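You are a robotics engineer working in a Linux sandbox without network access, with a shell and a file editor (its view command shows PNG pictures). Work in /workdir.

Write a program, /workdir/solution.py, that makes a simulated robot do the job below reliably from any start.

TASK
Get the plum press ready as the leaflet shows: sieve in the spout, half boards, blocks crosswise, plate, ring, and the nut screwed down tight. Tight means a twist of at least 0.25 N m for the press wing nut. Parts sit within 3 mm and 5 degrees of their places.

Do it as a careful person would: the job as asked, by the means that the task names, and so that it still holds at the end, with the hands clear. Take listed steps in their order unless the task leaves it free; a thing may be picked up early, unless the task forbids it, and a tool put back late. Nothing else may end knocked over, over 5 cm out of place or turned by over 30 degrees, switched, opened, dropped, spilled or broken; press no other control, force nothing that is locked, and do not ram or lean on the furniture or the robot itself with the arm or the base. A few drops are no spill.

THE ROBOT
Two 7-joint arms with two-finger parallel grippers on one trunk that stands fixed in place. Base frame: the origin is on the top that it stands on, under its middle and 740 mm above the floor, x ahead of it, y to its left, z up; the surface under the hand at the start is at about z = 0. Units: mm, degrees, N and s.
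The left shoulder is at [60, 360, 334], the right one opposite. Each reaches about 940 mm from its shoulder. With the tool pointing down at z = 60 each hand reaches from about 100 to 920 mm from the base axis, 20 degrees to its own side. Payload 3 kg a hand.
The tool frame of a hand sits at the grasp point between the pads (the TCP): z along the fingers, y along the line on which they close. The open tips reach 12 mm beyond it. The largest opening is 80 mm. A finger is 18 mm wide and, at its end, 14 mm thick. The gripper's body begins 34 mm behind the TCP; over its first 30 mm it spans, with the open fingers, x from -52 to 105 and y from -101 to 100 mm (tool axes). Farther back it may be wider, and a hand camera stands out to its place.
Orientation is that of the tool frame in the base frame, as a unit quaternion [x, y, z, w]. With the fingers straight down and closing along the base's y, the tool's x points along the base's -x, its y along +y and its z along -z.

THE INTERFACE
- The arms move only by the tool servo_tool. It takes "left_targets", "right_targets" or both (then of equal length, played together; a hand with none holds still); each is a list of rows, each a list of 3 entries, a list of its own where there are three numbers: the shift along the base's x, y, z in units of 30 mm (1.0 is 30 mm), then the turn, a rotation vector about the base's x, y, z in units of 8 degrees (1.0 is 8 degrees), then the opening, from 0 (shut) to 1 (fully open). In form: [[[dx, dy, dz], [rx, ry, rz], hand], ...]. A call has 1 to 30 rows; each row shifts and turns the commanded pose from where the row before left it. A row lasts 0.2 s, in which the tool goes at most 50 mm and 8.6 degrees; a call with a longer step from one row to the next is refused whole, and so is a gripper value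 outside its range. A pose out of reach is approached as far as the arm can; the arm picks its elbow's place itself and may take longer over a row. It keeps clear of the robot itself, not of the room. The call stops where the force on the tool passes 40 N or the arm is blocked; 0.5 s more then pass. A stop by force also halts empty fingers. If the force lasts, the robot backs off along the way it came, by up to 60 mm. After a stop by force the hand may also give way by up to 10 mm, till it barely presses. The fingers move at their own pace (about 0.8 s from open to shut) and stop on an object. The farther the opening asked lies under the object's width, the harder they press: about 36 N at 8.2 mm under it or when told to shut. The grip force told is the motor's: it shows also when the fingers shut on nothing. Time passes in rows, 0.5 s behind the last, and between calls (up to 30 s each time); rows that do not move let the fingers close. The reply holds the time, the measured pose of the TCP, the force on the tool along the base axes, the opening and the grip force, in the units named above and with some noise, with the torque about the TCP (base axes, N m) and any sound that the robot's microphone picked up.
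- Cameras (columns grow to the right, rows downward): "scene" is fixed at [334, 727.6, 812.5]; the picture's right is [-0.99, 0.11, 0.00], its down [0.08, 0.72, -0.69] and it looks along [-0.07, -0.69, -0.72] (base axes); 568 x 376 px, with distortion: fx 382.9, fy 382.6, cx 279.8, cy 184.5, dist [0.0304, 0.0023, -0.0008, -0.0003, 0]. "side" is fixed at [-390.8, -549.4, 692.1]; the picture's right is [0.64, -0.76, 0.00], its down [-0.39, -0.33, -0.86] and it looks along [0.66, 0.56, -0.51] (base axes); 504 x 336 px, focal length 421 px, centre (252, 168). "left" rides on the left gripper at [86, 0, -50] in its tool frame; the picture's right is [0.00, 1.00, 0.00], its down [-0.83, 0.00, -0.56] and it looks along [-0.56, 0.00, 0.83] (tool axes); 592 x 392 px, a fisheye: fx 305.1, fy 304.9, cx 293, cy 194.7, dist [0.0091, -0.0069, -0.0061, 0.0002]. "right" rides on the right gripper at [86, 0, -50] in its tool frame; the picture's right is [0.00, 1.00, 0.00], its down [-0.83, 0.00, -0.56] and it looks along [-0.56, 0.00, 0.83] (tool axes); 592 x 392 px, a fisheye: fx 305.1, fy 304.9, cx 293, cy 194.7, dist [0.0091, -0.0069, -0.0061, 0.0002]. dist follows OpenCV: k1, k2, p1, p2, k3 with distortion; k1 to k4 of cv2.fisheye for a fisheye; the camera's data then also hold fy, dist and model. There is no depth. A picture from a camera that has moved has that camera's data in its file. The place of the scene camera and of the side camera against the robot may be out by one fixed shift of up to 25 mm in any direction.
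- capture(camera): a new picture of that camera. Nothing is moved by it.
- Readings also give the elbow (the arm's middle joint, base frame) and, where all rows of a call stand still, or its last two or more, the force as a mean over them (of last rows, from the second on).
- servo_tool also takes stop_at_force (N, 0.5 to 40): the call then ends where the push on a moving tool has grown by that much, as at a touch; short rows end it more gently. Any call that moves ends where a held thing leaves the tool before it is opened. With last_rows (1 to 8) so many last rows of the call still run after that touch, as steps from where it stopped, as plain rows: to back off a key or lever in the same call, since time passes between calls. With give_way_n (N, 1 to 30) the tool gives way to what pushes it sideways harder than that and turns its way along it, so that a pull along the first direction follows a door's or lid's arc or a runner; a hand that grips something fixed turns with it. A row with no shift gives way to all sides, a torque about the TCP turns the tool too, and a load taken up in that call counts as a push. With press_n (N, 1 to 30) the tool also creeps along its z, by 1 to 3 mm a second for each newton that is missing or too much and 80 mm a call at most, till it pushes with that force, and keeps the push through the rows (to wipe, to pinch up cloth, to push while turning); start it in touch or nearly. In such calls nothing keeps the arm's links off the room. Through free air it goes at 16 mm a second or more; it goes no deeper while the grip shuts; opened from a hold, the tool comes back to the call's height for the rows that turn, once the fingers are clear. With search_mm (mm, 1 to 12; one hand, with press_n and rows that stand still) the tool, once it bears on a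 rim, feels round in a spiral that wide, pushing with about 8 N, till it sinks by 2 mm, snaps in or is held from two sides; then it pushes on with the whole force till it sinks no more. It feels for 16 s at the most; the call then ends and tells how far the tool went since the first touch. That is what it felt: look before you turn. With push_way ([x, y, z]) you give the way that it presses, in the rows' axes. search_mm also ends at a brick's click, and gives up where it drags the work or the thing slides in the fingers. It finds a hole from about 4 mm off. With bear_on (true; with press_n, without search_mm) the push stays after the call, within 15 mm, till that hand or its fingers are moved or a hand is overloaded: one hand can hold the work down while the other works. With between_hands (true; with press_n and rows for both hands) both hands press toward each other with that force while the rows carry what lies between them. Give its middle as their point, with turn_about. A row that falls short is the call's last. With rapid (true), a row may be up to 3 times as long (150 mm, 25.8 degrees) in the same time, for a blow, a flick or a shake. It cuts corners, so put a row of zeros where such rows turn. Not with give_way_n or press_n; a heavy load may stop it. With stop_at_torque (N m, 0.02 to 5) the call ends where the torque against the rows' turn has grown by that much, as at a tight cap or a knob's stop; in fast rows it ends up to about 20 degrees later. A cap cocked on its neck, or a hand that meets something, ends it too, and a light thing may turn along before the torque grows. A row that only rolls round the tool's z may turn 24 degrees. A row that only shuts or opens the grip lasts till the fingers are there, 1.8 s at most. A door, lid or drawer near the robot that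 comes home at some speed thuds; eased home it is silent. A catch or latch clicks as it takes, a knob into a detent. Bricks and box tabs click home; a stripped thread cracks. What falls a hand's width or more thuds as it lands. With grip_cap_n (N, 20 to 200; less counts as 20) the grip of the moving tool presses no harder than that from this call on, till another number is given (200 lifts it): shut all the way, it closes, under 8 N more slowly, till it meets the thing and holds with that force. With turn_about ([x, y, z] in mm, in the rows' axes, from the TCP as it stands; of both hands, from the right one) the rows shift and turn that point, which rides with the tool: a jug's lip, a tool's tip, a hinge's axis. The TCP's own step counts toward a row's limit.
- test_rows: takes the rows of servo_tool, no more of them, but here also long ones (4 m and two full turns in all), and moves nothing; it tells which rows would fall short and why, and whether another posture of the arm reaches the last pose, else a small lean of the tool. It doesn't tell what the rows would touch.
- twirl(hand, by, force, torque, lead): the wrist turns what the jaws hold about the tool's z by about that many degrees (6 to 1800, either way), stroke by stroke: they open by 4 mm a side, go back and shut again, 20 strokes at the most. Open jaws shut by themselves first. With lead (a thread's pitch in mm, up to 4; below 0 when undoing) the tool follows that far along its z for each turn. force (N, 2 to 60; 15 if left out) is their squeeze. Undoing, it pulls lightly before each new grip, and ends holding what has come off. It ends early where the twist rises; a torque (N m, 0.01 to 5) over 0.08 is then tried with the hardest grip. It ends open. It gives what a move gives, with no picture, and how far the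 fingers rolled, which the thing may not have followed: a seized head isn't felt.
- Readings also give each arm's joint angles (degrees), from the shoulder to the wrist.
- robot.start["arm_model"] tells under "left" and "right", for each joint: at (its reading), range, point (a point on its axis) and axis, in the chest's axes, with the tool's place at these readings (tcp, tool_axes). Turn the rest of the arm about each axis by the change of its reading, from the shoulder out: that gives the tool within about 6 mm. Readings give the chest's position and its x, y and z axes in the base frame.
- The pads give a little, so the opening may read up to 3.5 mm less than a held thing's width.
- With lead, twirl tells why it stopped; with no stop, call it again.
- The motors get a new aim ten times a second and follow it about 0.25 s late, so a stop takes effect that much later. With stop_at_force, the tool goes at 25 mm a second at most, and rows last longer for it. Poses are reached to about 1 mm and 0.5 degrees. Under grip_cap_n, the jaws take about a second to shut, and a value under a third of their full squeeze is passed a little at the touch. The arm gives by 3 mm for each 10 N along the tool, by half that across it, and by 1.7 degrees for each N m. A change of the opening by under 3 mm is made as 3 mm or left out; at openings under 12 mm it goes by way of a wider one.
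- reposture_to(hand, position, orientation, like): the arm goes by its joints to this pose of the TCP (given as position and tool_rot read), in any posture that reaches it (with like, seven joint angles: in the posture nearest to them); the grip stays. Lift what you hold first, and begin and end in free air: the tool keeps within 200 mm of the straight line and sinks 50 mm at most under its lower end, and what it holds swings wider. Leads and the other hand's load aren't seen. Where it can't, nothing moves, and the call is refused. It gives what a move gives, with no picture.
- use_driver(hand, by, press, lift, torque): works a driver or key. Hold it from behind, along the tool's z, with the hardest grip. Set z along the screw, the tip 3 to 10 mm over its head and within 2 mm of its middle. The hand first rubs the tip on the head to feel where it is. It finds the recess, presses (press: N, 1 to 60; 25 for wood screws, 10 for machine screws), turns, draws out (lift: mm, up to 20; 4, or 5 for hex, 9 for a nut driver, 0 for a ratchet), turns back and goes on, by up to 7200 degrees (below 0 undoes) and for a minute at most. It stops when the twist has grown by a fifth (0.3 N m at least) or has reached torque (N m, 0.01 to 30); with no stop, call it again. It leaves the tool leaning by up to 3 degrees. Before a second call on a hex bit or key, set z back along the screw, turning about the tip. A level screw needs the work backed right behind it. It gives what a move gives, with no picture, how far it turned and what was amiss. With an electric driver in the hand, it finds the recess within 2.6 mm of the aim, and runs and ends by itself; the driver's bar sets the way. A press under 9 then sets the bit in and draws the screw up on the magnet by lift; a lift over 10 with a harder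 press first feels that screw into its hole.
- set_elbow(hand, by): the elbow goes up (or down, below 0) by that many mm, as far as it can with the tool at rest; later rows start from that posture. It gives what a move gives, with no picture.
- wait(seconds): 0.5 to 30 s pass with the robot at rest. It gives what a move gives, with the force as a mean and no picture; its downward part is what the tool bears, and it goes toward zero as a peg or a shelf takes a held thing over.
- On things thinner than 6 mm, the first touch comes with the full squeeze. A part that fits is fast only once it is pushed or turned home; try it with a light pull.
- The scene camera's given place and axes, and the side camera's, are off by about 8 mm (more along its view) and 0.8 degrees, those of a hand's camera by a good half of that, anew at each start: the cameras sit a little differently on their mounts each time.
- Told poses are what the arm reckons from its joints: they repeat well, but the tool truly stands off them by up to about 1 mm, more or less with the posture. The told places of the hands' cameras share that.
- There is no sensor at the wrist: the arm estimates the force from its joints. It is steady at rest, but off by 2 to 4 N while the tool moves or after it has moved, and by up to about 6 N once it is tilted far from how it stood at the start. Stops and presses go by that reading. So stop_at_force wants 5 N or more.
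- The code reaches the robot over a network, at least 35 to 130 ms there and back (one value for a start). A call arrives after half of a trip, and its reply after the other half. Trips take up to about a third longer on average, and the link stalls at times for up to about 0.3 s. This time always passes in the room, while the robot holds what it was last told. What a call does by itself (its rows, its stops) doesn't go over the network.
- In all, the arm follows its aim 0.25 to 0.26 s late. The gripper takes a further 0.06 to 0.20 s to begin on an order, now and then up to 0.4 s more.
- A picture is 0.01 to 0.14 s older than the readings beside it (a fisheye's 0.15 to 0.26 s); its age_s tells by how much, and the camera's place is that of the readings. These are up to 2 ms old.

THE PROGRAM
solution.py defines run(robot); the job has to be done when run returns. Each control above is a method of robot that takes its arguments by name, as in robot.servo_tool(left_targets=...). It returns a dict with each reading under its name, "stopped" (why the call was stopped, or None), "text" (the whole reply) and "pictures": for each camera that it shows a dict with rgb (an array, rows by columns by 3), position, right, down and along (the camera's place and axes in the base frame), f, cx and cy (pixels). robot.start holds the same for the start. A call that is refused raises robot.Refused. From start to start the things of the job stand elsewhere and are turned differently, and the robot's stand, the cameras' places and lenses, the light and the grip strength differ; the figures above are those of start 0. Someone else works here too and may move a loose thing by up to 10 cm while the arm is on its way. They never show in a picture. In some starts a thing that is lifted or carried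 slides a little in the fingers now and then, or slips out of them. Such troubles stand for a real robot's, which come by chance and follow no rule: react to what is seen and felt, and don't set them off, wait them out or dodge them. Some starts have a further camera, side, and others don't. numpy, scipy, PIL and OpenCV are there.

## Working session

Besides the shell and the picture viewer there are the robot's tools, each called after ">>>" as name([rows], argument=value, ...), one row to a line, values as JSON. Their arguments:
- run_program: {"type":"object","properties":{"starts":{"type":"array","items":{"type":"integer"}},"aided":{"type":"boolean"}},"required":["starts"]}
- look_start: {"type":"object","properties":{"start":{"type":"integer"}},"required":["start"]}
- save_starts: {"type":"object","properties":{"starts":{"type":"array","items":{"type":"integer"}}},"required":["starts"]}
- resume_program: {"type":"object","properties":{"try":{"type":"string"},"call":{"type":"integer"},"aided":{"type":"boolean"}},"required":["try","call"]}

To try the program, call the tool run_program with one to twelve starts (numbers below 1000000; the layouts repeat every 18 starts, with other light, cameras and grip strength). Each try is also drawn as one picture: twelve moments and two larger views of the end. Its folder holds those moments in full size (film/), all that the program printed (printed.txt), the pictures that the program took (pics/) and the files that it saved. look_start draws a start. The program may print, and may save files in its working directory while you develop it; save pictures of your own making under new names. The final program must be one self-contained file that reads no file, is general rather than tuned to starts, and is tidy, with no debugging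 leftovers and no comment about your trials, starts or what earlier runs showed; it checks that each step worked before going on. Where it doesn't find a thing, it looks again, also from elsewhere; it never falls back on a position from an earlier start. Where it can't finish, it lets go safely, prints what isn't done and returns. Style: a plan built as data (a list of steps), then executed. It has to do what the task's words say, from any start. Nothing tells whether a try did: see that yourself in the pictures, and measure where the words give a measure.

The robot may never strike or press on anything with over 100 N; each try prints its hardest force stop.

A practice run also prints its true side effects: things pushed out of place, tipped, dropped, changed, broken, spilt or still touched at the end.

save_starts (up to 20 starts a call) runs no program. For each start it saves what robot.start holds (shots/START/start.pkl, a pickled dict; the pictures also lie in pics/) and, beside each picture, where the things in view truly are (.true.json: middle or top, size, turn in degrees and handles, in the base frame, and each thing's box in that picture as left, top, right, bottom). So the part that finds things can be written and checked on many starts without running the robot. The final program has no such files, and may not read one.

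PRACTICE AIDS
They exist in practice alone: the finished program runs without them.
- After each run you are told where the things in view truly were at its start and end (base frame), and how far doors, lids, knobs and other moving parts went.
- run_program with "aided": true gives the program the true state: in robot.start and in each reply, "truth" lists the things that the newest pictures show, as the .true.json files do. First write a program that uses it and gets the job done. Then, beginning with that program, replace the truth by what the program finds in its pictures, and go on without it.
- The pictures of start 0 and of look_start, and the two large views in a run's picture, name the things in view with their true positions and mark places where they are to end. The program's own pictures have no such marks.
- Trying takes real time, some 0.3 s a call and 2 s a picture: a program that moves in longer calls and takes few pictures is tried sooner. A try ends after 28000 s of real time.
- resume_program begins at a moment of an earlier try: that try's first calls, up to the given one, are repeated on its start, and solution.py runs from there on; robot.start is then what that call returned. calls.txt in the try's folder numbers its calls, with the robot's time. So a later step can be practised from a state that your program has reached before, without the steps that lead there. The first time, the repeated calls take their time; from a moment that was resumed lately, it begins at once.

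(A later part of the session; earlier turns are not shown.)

>>> run_program(starts=[207,208,209,210,211,212,213,214,215,216], aided=false)

```text
start 207: the program ran to its end; ended at 802 s after 488 calls; force stops 0; side effects: none; picture: runs/049_start207/film.png
truly, at the start (base frame, mm): half board middle [127.0, -208.0, 14.0], turned -118.0 degrees; half board middle [247.0, -169.0, 14.0], turned -84.0 degrees; notched block middle [235.0, 113.0, 11.0], turned -9.0 degrees; notched block middle [194.0, 203.0, 11.0], turned 1.0 degrees; notched block middle [249.0, 260.0, 11.0], turned 18.0 degrees; notched block middle [360.0, 116.0, 11.0], turned 15.0 degrees; notched block middle [372.0, 192.0, 11.0], turned -12.0 degrees; notched block middle [395.0, 279.0, 11.0], turned -25.0 degrees; pressure plate middle [274.0, -439.0, 11.0], turned -87.0 degrees; thrust ring middle [455.0, -270.0, 5.0], turned -125.0 degrees; juice sieve middle [343.0, -206.0, 15.0], turned -102.0 degrees; press wing nut middle [558.0, -172.0, 12.0], turned -86.0 degrees; press leaflet middle [640.0, 271.0, 133.0], turned -71.0 degrees
truly, at the end (base frame, mm): half board middle [381.0, -50.0, 178.0], turned -90.0 degrees; half board middle [320.0, -50.0, 178.0], turned 90.0 degrees; notched block middle [350.0, -17.0, 223.0], turned 179.0 degrees; notched block middle [383.0, -50.0, 206.0], turned -90.0 degrees; notched block middle [350.0, -18.0, 189.0], turned 0.0 degrees; notched block middle [350.0, -82.0, 223.0], turned -1.0 degrees; notched block middle [318.0, -49.0, 206.0], turned -90.0 degrees; notched block middle [350.0, -82.0, 189.0], turned 0.0 degrees; pressure plate middle [349.0, -50.0, 244.0], turned -14.0 degrees; thrust ring middle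 [350.0, -50.0, 259.0], turned -65.0 degrees; juice sieve middle [233.0, -49.0, 99.0], turned 108.0 degrees; press wing nut middle [350.0, -50.0, 276.0], turned -30.0 degrees; press leaflet middle [640.0, 271.0, 133.0], turned -71.0 degrees
near half board: the part had to change its hold
The press is ready.

start 208: the program ran to its end; ended at 804 s after 490 calls; force stops 0; side effects: none; picture: runs/049_start208/film.png
truly, at the start (base frame, mm): half board middle [183.0, -148.0, 14.0], turned -87.0 degrees; half board middle [276.0, -159.0, 14.0], turned -73.0 degrees; notched block middle [234.0, 144.0, 11.0], turned -6.0 degrees; notched block middle [243.0, 210.0, 11.0], turned -8.0 degrees; notched block middle [283.0, 342.0, 11.0], turned 15.0 degrees; notched block middle [421.0, 171.0, 11.0], turned 9.0 degrees; notched block middle [404.0, 237.0, 11.0], turned 2.0 degrees; notched block middle [414.0, 291.0, 11.0], turned 9.0 degrees; pressure plate middle [218.0, -333.0, 11.0], turned -102.0 degrees; thrust ring middle [396.0, -353.0, 5.0], turned -70.0 degrees; juice sieve middle [440.0, -207.0, 15.0], turned -81.0 degrees; press wing nut middle [563.0, -72.0, 12.0], turned -90.0 degrees; press leaflet middle [607.0, 331.0, 133.0], turned -96.0 degrees
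truly, at the end (base frame, mm): half board middle [318.0, 0.0, 178.0], turned 91.0 degrees; half board middle [381.0, -1.0, 178.0], turned -90.0 degrees; notched block middle [351.0, 33.0, 223.0], turned 180.0 degrees; notched block middle [350.0, -31.0, 223.0], turned 0.0 degrees; notched block middle [350.0, -32.0, 189.0], turned 0.0 degrees; notched block middle [318.0, 1.0, 206.0], turned -90.0 degrees; notched block middle [383.0, 0.0, 206.0], turned -90.0 degrees; notched block middle [351.0, 32.0, 189.0], turned 0.0 degrees; pressure plate middle [350.0, 0.0, 244.0], turned -58.0 degrees; thrust ring middle [350.0, 1.0, 259.0], turned -26.0 degrees; juice sieve middle [234.0, 0.0, 99.0], turned 100.0 degrees; press wing nut middle [350.0, 0.0, 276.0], turned -27.0 degrees; press leaflet middle [607.0, 331.0, 133.0], turned -96.0 degrees
The press is ready.

start 209: the program ran to its end; ended at 976 s after 603 calls; force stops 0; side effects: none; picture: runs/049_start209/film.png
truly, at the start (base frame, mm): half board middle [178.0, -275.0, 14.0], turned -87.0 degrees; half board middle [455.0, -330.0, 14.0], turned -98.0 degrees; notched block middle [376.0, -27.0, 11.0], turned 10.0 degrees; notched block middle [212.0, 62.0, 11.0], turned 9.0 degrees; notched block middle [147.0, 118.0, 11.0], turned -4.0 degrees; notched block middle [404.0, 31.0, 11.0], turned -3.0 degrees; notched block middle [282.0, 113.0, 11.0], turned 2.0 degrees; notched block middle [295.0, 198.0, 11.0], turned 36.0 degrees; pressure plate middle [162.0, -485.0, 11.0], turned -74.0 degrees; thrust ring middle [318.0, -483.0, 5.0], turned -114.0 degrees; juice sieve middle [370.0, -392.0, 15.0], turned -75.0 degrees; press wing nut middle [573.0, -261.0, 12.0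], turned -69.0 degrees; press leaflet middle [623.0, 27.0, 133.0], turned -90.0 degrees
truly, at the end (base frame, mm): half board middle [319.0, -150.0, 178.0], turned 90.0 degrees; half board middle [381.0, -150.0, 178.0], turned -90.0 degrees; notched block middle [350.0, -117.0, 223.0], turned -1.0 degrees; notched block middle [382.0, -150.0, 206.0], turned -90.0 degrees; notched block middle [317.0, -149.0, 206.0], turned -91.0 degrees; notched block middle [350.0, -182.0, 223.0], turned 0.0 degrees; notched block middle [350.0, -118.0, 189.0], turned 0.0 degrees; notched block middle [349.0, -183.0, 189.0], turned 0.0 degrees; pressure plate middle [350.0, -150.0, 244.0], turned 31.0 degrees; thrust ring middle [350.0, -150.0, 259.0], turned -40.0 degrees; juice sieve middle [233.0, -150.0, 99.0], turned 98.0 degrees; press wing nut middle [350.0, -150.0, 276.0], turned -35.0 degrees
near half board: the board had to be drawn into the open
near half board: the board is not where it was
near half board: the board had to be drawn into the open
near half board: the board did not go in
layer 3, block 2: the block slipped out of the hand
The press is ready.

start 210: the program ran to its end; ended at 822 s after 497 calls; force stops 0; side effects: none; picture: runs/049_start210/film.png
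truly, at the start (base frame, mm): half board middle [176.0, -260.0, 14.0], turned -85.0 degrees; half board middle [296.0, -268.0, 14.0], turned -121.0 degrees; notched block middle [218.0, 69.0, 11.0], turned -14.0 degrees; notched block middle [196.0, 160.0, 11.0], turned 16.0 degrees; notched block middle [225.0, 279.0, 11.0], turned -11.0 degrees; notched block middle [467.0, 124.0, 11.0], turned -11.0 degrees; notched block middle [344.0, 96.0, 11.0], turned -31.0 degrees; notched block middle [437.0, 267.0, 11.0], turned 40.0 degrees; pressure plate middle [283.0, -444.0, 11.0], turned -89.0 degrees; thrust ring middle [479.0, -395.0, 5.0], turned -89.0 degrees; juice sieve middle [480.0, -338.0, 15.0], turned -98.0 degrees; press wing nut middle [448.0, -236.0, 12.0], turned -71.0 degrees; press leaflet middle [668.0, 150.0, 133.0], turned -81.0 degrees
truly, at the end (base frame, mm): half board middle [319.0, -50.0, 178.0], turned 90.0 degrees; half board middle [381.0, -50.0, 178.0], turned -90.0 degrees; notched block middle [349.0, -81.0, 223.0], turned 180.0 degrees; notched block middle [350.0, -18.0, 189.0], turned 0.0 degrees; notched block middle [349.0, -83.0, 189.0], turned 0.0 degrees; notched block middle [382.0, -49.0, 206.0], turned -90.0 degrees; notched block middle [350.0, -18.0, 223.0], turned 180.0 degrees; notched block middle [318.0, -50.0, 206.0], turned -90.0 degrees; pressure plate middle [349.0, -50.0, 244.0], turned -17.0 degrees; thrust ring middle [350.0, -51.0, 259.0], turned -15.0 degrees; juice sieve middle [233.0, -50.0, 99.0], turned -9.0 degrees; press wing nut middle [350.0, -50.0, 276.0], turned 54.0 degrees
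plate: the plate is not where it was
The press is ready.

start 211: the program ran to its end; ended at 851 s after 519 calls; force stops 0; side effects: none; picture: runs/049_start211/film.png
truly, at the start (base frame, mm): half board middle [212.0, -234.0, 14.0], turned -89.0 degrees; half board middle [359.0, -216.0, 14.0], turned -65.0 degrees; notched block middle [255.0, 56.0, 11.0], turned 39.0 degrees; notched block middle [249.0, 146.0, 11.0], turned 10.0 degrees; notched block middle [175.0, 232.0, 11.0], turned -19.0 degrees; notched block middle [401.0, 109.0, 11.0], turned -3.0 degrees; notched block middle [395.0, 192.0, 11.0], turned 7.0 degrees; notched block middle [312.0, 289.0, 11.0], turned -17.0 degrees; pressure plate middle [281.0, -403.0, 11.0], turned -114.0 degrees; thrust ring middle [404.0, -398.0, 5.0], turned -64.0 degrees; juice sieve middle [518.0, -338.0, 15.0], turned -108.0 degrees; press wing nut middle [484.0, -232.0, 12.0], turned -67.0 degrees; press leaflet middle [595.0, 218.0, 133.0], turned -94.0 degrees
truly, at the end (base frame, mm): half board middle [382.0, -50.0, 178.0], turned -89.0 degrees; half board middle [319.0, -50.0, 178.0], turned 91.0 degrees; notched block middle [350.0, -18.0, 223.0], turned 0.0 degrees; notched block middle [318.0, -50.0, 206.0], turned -90.0 degrees; notched block middle [350.0, -18.0, 189.0], turned 0.0 degrees; notched block middle [350.0, -83.0, 223.0], turned 0.0 degrees; notched block middle [382.0, -50.0, 206.0], turned -90.0 degrees; notched block middle [350.0, -82.0, 189.0], turned 0.0 degrees; pressure plate middle [349.0, -50.0, 244.0], turned -53.0 degrees; thrust ring middle [349.0, -50.0, 259.0], turned -34.0 degrees; juice sieve middle [233.0, -50.0, 99.0], turned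 72.0 degrees; press wing nut middle [350.0, -50.0, 275.0], turned -53.0 degrees; press leaflet middle [595.0, 218.0, 133.0], turned -94.0 degrees
layer 3, block 2: the block had to be drawn into the open
nut on the spindle: the nut was not caught
The press is ready.

start 212: the program ran to its end; ended at 1721 s after 1012 calls; force stops 0; side effects: none; picture: runs/049_start212/film.png
truly, at the start (base frame, mm): half board middle [248.0, -25.0, 14.0], turned -122.0 degrees; half board middle [357.0, -64.0, 14.0], turned -87.0 degrees; notched block middle [193.0, 248.0, 11.0], turned -29.0 degrees; notched block middle [277.0, 339.0, 11.0], turned -23.0 degrees; notched block middle [217.0, 416.0, 11.0], turned 0.0 degrees; notched block middle [472.0, 205.0, 11.0], turned 25.0 degrees; notched block middle [464.0, 318.0, 11.0], turned -13.0 degrees; notched block middle [377.0, 441.0, 11.0], turned -21.0 degrees; pressure plate middle [159.0, -155.0, 11.0], turned -90.0 degrees; thrust ring middle [288.0, -167.0, 5.0], turned -75.0 degrees; juice sieve middle [463.0, -26.0, 15.0], turned -79.0 degrees; press wing nut middle [471.0, 56.0, 12.0], turned -73.0 degrees; press leaflet middle [666.0, 415.0, 133.0], turned -93.0 degrees
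truly, at the end (base frame, mm): half board middle [320.0, 148.0, 178.0], turned 90.0 degrees; half board middle [382.0, 148.0, 178.0], turned -91.0 degrees; notched block middle [350.0, 183.0, 223.0], turned -1.0 degrees; notched block middle [381.0, 150.0, 206.0], turned -90.0 degrees; notched block middle [350.0, 182.0, 189.0], turned 0.0 degrees; notched block middle [317.0, 150.0, 206.0], turned -90.0 degrees; notched block middle [350.0, 118.0, 223.0], turned 0.0 degrees; notched block middle [349.0, 116.0, 189.0], turned 0.0 degrees; pressure plate middle [350.0, 150.0, 244.0], turned -47.0 degrees; thrust ring middle [349.0, 151.0, 259.0], turned -16.0 degrees; juice sieve middle [233.0, 150.0, 99.0], turned -4.0 degrees; press wing nut middle [350.0, 150.0, 276.0], turned -31.0 degrees
layer 3, block 1: the part had to change its hold
layer 3, block 2: the block can't be got at
layer 3, block 2: the block had to be drawn into the open
layer 3, block 2: the block is not where it was
layer 3, block 2: an earlier step has to be done again
layer 2, block 2: the block is not where it was
layer 2, block 2: the part had to change its hold
layer 2, block 2: an earlier step has to be done again
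layer 2, block 1: the block has shifted
layer 2, block 1: the part had to change its hold
layer 2, block 1: an earlier step has to be done again
layer 1, block 2: the block was not to be seen in the hand
layer 1, block 2: the part had to change its hold
layer 3, block 2: the block had to be drawn into the open
layer 3, block 2: the block has shifted
plate: the plate slipped out of the hand
plate: the plate slipped out of the hand
The press is ready.

start 213: the program ran to its end; ended at 873 s after 526 calls; force stops 0; side effects: none; picture: runs/049_start213/film.png
truly, at the start (base frame, mm): half board middle [198.0, -139.0, 14.0], turned -74.0 degrees; half board middle [320.0, -212.0, 14.0], turned -86.0 degrees; notched block middle [187.0, 139.0, 11.0], turned -17.0 degrees; notched block middle [134.0, 221.0, 11.0], turned 25.0 degrees; notched block middle [276.0, 350.0, 11.0], turned 4.0 degrees; notched block middle [319.0, 138.0, 11.0], turned 22.0 degrees; notched block middle [344.0, 235.0, 11.0], turned 0.0 degrees; notched block middle [317.0, 287.0, 11.0], turned -9.0 degrees; pressure plate middle [207.0, -364.0, 11.0], turned -109.0 degrees; thrust ring middle [353.0, -346.0, 5.0], turned -120.0 degrees; juice sieve middle [473.0, -264.0, 15.0], turned -114.0 degrees; press wing nut middle [419.0, -171.0, 12.0], turned -73.0 degrees; press leaflet middle [582.0, 350.0, 133.0], turned -72.0 degrees
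truly, at the end (base frame, mm): half board middle [269.0, -1.0, 178.0], turned 90.0 degrees; half board middle [332.0, 0.0, 178.0], turned -90.0 degrees; notched block middle [300.0, -31.0, 223.0], turned -180.0 degrees; notched block middle [300.0, 33.0, 223.0], turned 0.0 degrees; notched block middle [300.0, -33.0, 189.0], turned 0.0 degrees; notched block middle [300.0, 32.0, 189.0], turned 0.0 degrees; notched block middle [331.0, 0.0, 206.0], turned -90.0 degrees; notched block middle [268.0, 1.0, 206.0], turned -90.0 degrees; pressure plate middle [300.0, 1.0, 244.0], turned -45.0 degrees; thrust ring middle [300.0, 1.0, 259.0], turned -90.0 degrees; juice sieve middle [182.0, 0.0, 99.0], turned 65.0 degrees; press wing nut middle [300.0, 0.0, 275.0], turned -53.0 degrees; press leaflet middle [582.0, 350.0, 133.0], turned -72.0 degrees
near half board: the part had to change its hold
layer 3, block 2: the block had to be drawn into the open
The press is ready.

start 214: the program ran to its end; ended at 1062 s after 626 calls; force stops 0; side effects: none; picture: runs/049_start214/film.png
truly, at the start (base frame, mm): half board middle [66.0, -140.0, 14.0], turned -121.0 degrees; half board middle [441.0, -74.0, 14.0], turned -54.0 degrees; notched block middle [165.0, 85.0, 11.0], turned 0.0 degrees; notched block middle [104.0, 132.0, 11.0], turned 0.0 degrees; notched block middle [154.0, 222.0, 11.0], turned 9.0 degrees; notched block middle [402.0, 177.0, 11.0], turned 3.0 degrees; notched block middle [371.0, 238.0, 11.0], turned 4.0 degrees; notched block middle [308.0, 350.0, 11.0], turned -18.0 degrees; pressure plate middle [206.0, -366.0, 11.0], turned -125.0 degrees; thrust ring middle [259.0, -238.0, 5.0], turned -111.0 degrees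; juice sieve middle [417.0, -324.0, 15.0], turned -55.0 degrees; press wing nut middle [441.0, -193.0, 12.0], turned -84.0 degrees; press leaflet middle [623.0, 368.0, 133.0], turned -88.0 degrees
truly, at the end (base frame, mm): half board middle [269.0, -1.0, 178.0], turned 90.0 degrees; half board middle [331.0, -1.0, 178.0], turned -90.0 degrees; notched block middle [300.0, 32.0, 223.0], turned 180.0 degrees; notched block middle [299.0, -32.0, 223.0], turned 0.0 degrees; notched block middle [332.0, 0.0, 206.0], turned -90.0 degrees; notched block middle [300.0, 32.0, 189.0], turned 0.0 degrees; notched block middle [268.0, 0.0, 206.0], turned -90.0 degrees; notched block middle [299.0, -32.0, 189.0], turned 0.0 degrees; pressure plate middle [300.0, 0.0, 244.0], turned -46.0 degrees; thrust ring middle [300.0, 0.0, 259.0], turned -22.0 degrees; juice sieve middle [183.0, 0.0, 99.0], turned 124.0 degrees; press wing nut middle [300.0, 0.0, 276.0], turned -37.0 degrees; press leaflet middle [623.0, 368.0, 133.0], turned -88.0 degrees
near half board: the board slipped out of the hand
layer 2, block 1: the block slipped out of the hand
layer 3, block 1: the part had to change its hold
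layer 3, block 2: the part had to change its hold
The press is ready.

start 215: the program ran to its end; ended at 898 s after 547 calls; force stops 0; side effects: none; picture: runs/049_start215/film.png
truly, at the start (base frame, mm): half board middle [235.0, -282.0, 14.0], turned -82.0 degrees; half board middle [350.0, -213.0, 14.0], turned -104.0 degrees; notched block middle [254.0, 83.0, 11.0], turned 19.0 degrees; notched block middle [180.0, 171.0, 11.0], turned -22.0 degrees; notched block middle [162.0, 261.0, 11.0], turned 10.0 degrees; notched block middle [407.0, 91.0, 11.0], turned 15.0 degrees; notched block middle [379.0, 173.0, 11.0], turned 30.0 degrees; notched block middle [307.0, 281.0, 11.0], turned -4.0 degrees; pressure plate middle [265.0, -425.0, 11.0], turned -102.0 degrees; thrust ring middle [368.0, -335.0, 5.0], turned -124.0 degrees; juice sieve middle [567.0, -257.0, 15.0], turned -79.0 degrees; press wing nut middle [466.0, -229.0, 12.0], turned -61.0 degrees; press leaflet middle [691.0, 193.0, 133.0], turned -87.0 degrees
truly, at the end (base frame, mm): half board middle [381.0, -51.0, 178.0], turned -90.0 degrees; half board middle [319.0, -50.0, 178.0], turned 90.0 degrees; notched block middle [350.0, -18.0, 223.0], turned 0.0 degrees; notched block middle [317.0, -50.0, 206.0], turned -90.0 degrees; notched block middle [350.0, -82.0, 223.0], turned -1.0 degrees; notched block middle [382.0, -50.0, 206.0], turned -90.0 degrees; notched block middle [350.0, -18.0, 189.0], turned 0.0 degrees; notched block middle [350.0, -82.0, 189.0], turned 0.0 degrees; pressure plate middle [350.0, -50.0, 244.0], turned -43.0 degrees; thrust ring middle [349.0, -50.0, 259.0], turned -109.0 degrees; juice sieve middle [233.0, -50.0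, 99.0], turned 85.0 degrees; press wing nut middle [350.0, -50.0, 276.0], turned 60.0 degrees
near half board: the board slipped out of the hand
layer 3, block 2: the block had to be drawn into the open
ring: the ring slipped out of the hand
The press is ready.

start 216: the program ran to its end; ended at 1106 s after 654 calls; force stops 0; side effects: none; picture: runs/049_start216/film.png
truly, at the start (base frame, mm): half board middle [169.0, -170.0, 14.0], turned -71.0 degrees; half board middle [388.0, -116.0, 14.0], turned -73.0 degrees; notched block middle [140.0, 132.0, 11.0], turned 33.0 degrees; notched block middle [231.0, 238.0, 11.0], turned 0.0 degrees; notched block middle [224.0, 303.0, 11.0], turned 9.0 degrees; notched block middle [288.0, 172.0, 11.0], turned -15.0 degrees; notched block middle [354.0, 246.0, 11.0], turned 3.0 degrees; notched block middle [347.0, 301.0, 11.0], turned 3.0 degrees; pressure plate middle [230.0, -385.0, 11.0], turned -112.0 degrees; thrust ring middle [248.0, -282.0, 5.0], turned -82.0 degrees; juice sieve middle [291.0, -204.0, 15.0], turned -81.0 degrees; press wing nut middle [515.0, -136.0, 12.0], turned -83.0 degrees; press leaflet middle [569.0, 227.0, 133.0], turned -104.0 degrees
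truly, at the end (base frame, mm): half board middle [269.0, -1.0, 178.0], turned 90.0 degrees; half board middle [331.0, -1.0, 178.0], turned -90.0 degrees; notched block middle [301.0, -32.0, 223.0], turned -180.0 degrees; notched block middle [300.0, 33.0, 223.0], turned 180.0 degrees; notched block middle [300.0, 32.0, 189.0], turned 0.0 degrees; notched block middle [268.0, 0.0, 206.0], turned -90.0 degrees; notched block middle [332.0, 0.0, 206.0], turned -90.0 degrees; notched block middle [300.0, -32.0, 189.0], turned 0.0 degrees; pressure plate middle [299.0, 0.0, 244.0], turned -21.0 degrees; thrust ring middle [300.0, -1.0, 259.0], turned -41.0 degrees; juice sieve middle [184.0, 0.0, 99.0], turned 99.0 degrees; press wing nut middle [300.0, 0.0, 276.0], turned -32.0 degrees
near half board: the board was not to be seen in the hand
near half board: the board slipped out of the hand
layer 2, block 2: the block slipped out of the hand
layer 3, block 1: the part had to change its hold
layer 3, block 2: the part had to change its hold
The press is ready.
```

View /workdir/runs/049_start212/film.png

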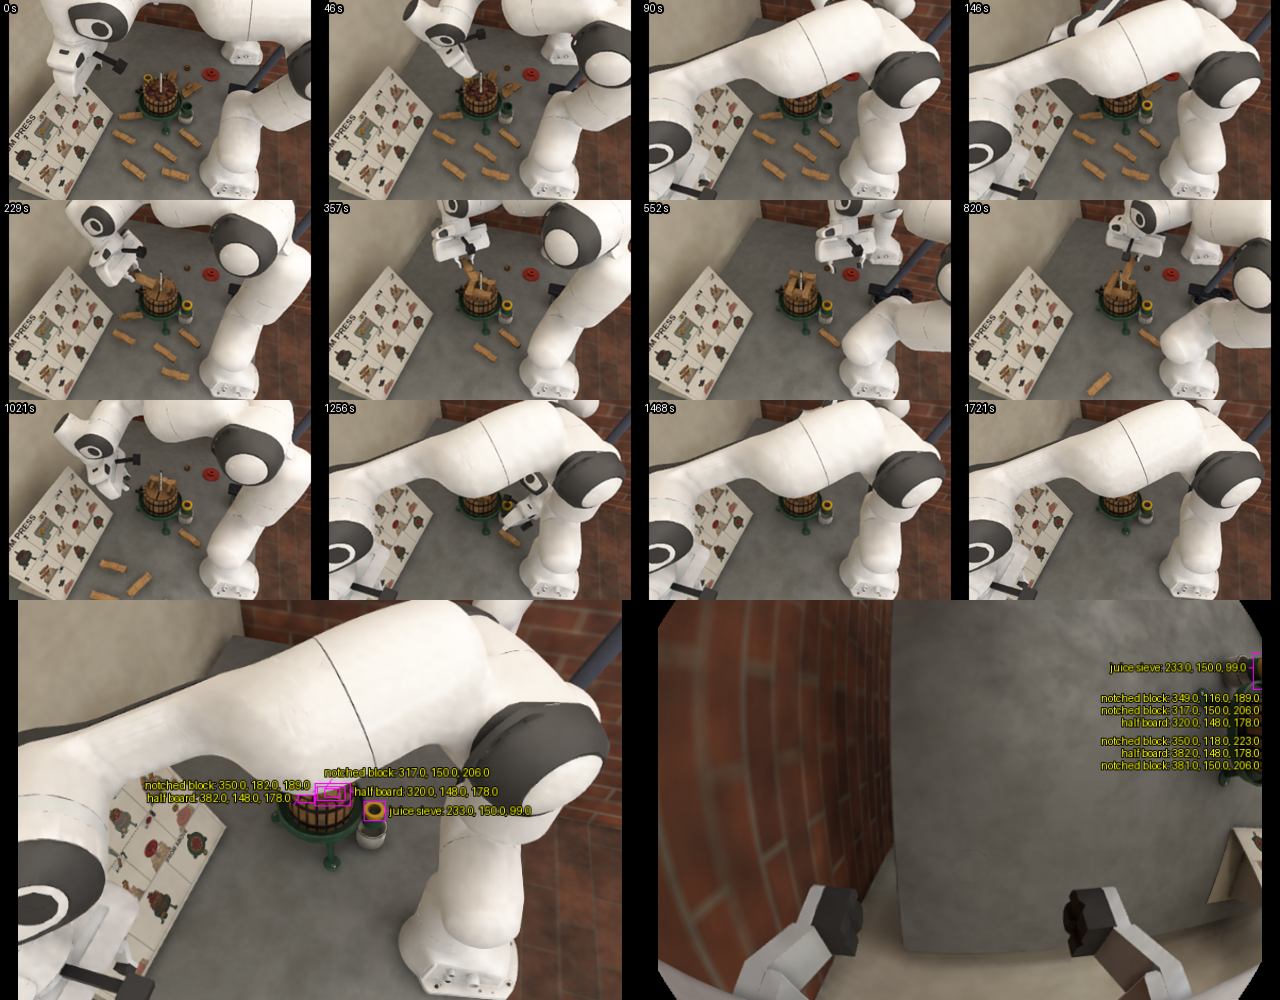

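```bash
cd /workdir; cmp solution.py tmp/clean_v4.py && cmp solution.py runs/049_start212/solution.py && echo same; for r in 047 049; do for d in runs/${r}_start*; do echo $d $(grep -c "slipped out" $d/printed.txt) $(tail -1 $d/printed.txt); done; done; ls runs/049_start212/pics/*.png | wc -l; ls runs/049_start212/pics | head -4; python - <<'E'
import glob
from PIL import Image, ImageDraw
fs=sorted(glob.glob('/workdir/runs/049_start212/pics/*.png'))
fs=[f for f in fs if 'left' in f or 'right' in f]
n=len(fs); sel=fs[int(n*0.27):int(n*0.55):2][:42]
W=Image.new('RGB',(7*254,6*168))
for i,f in enumerate(sel):
    im=Image.open(f).convert('RGB').resize((254,168)); ImageDraw.Draw(im).text((3,3),f.split('/')[-1][:-4],fill=(255,255,0)); W.paste(im,(i%7*254,i//7*168))
W.save('/workdir/tmp/sheet212.png')
E
```

```text
same
runs/047_start186 2 The press is ready.
runs/047_start196 3 The press is ready.
runs/047_start197 0 The press is ready.
runs/047_start198 0 The press is ready.
runs/047_start199 0 The press is ready.
runs/047_start200 2 The press is ready.
runs/047_start201 0 The press is ready.
runs/047_start202 0 The press is ready.
runs/047_start203 0 The press is ready.
runs/047_start204 0 The press is ready.
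runs/047_start205 0 The press is ready.
runs/047_start206 0 The press is ready.
runs/049_start207 0 The press is ready.
runs/049_start208 0 The press is ready.
runs/049_start209 1 The press is ready.
runs/049_start210 0 The press is ready.
runs/049_start211 0 The press is ready.
runs/049_start212 2 The press is ready.
runs/049_start213 0 The press is ready.
runs/049_start214 2 The press is ready.
runs/049_start215 2 The press is ready.
runs/049_start216 2 The press is ready.
183
000_left.json
000_left.png
000_right.json
000_right.png
```

View /workdir/tmp/sheet212.png

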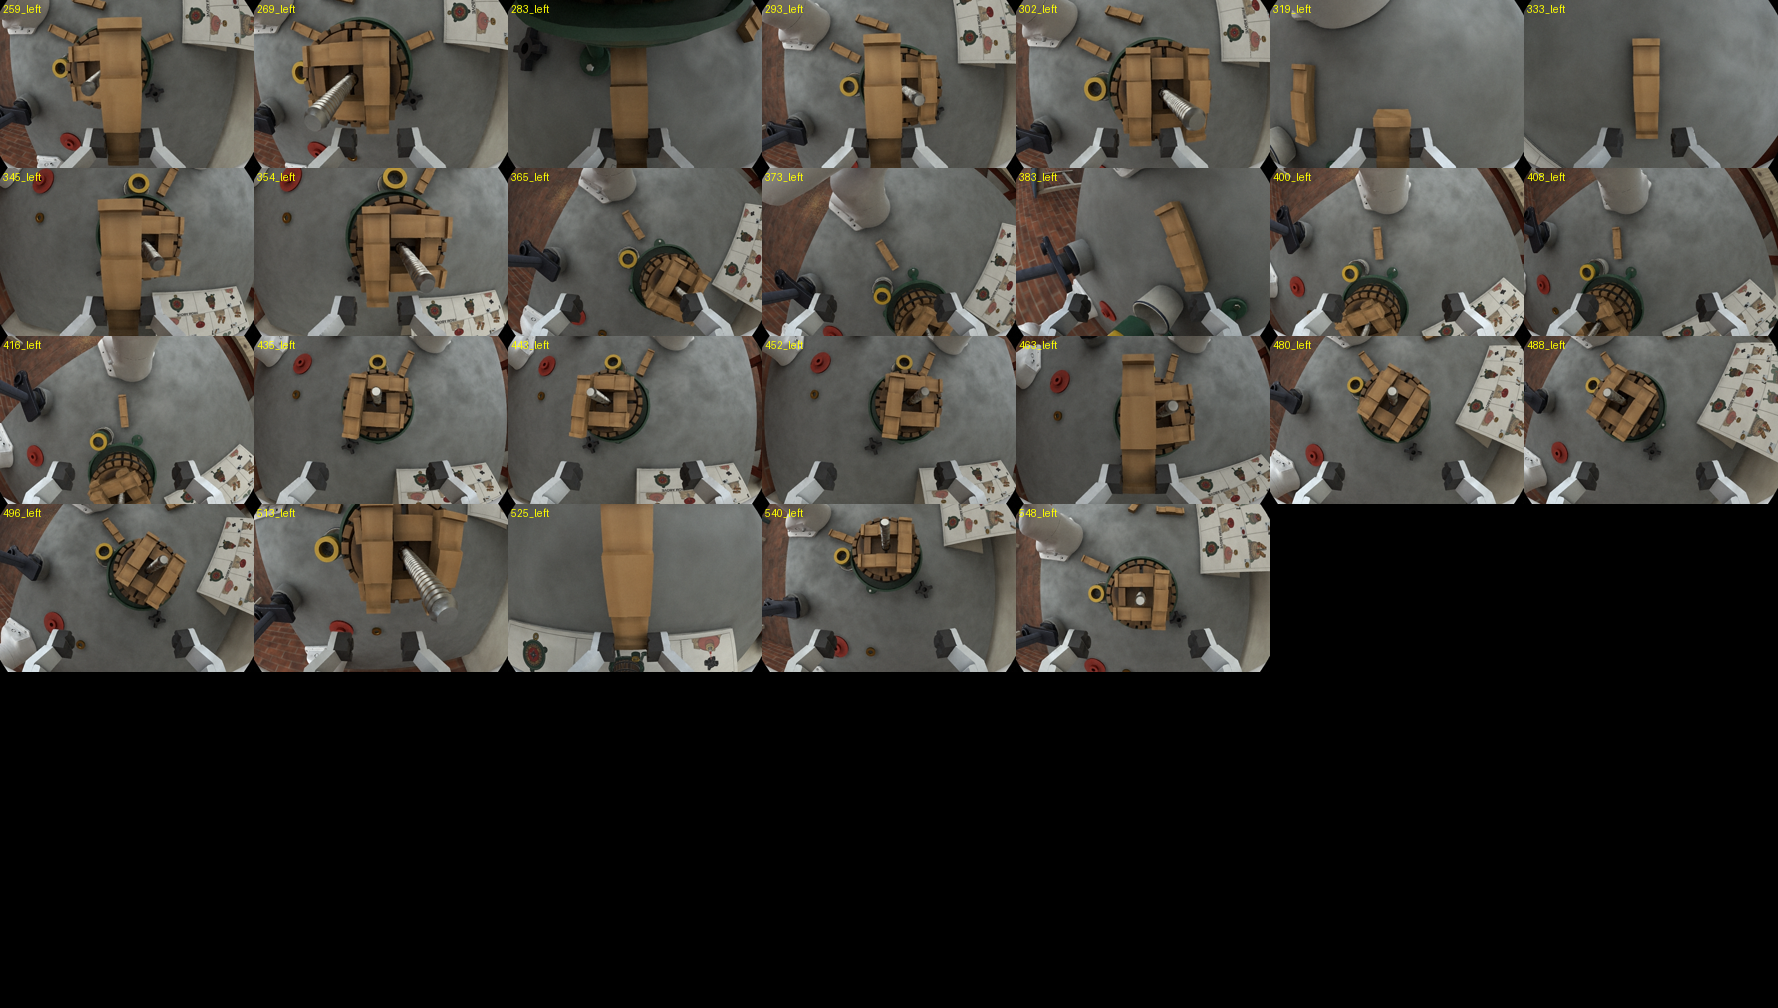

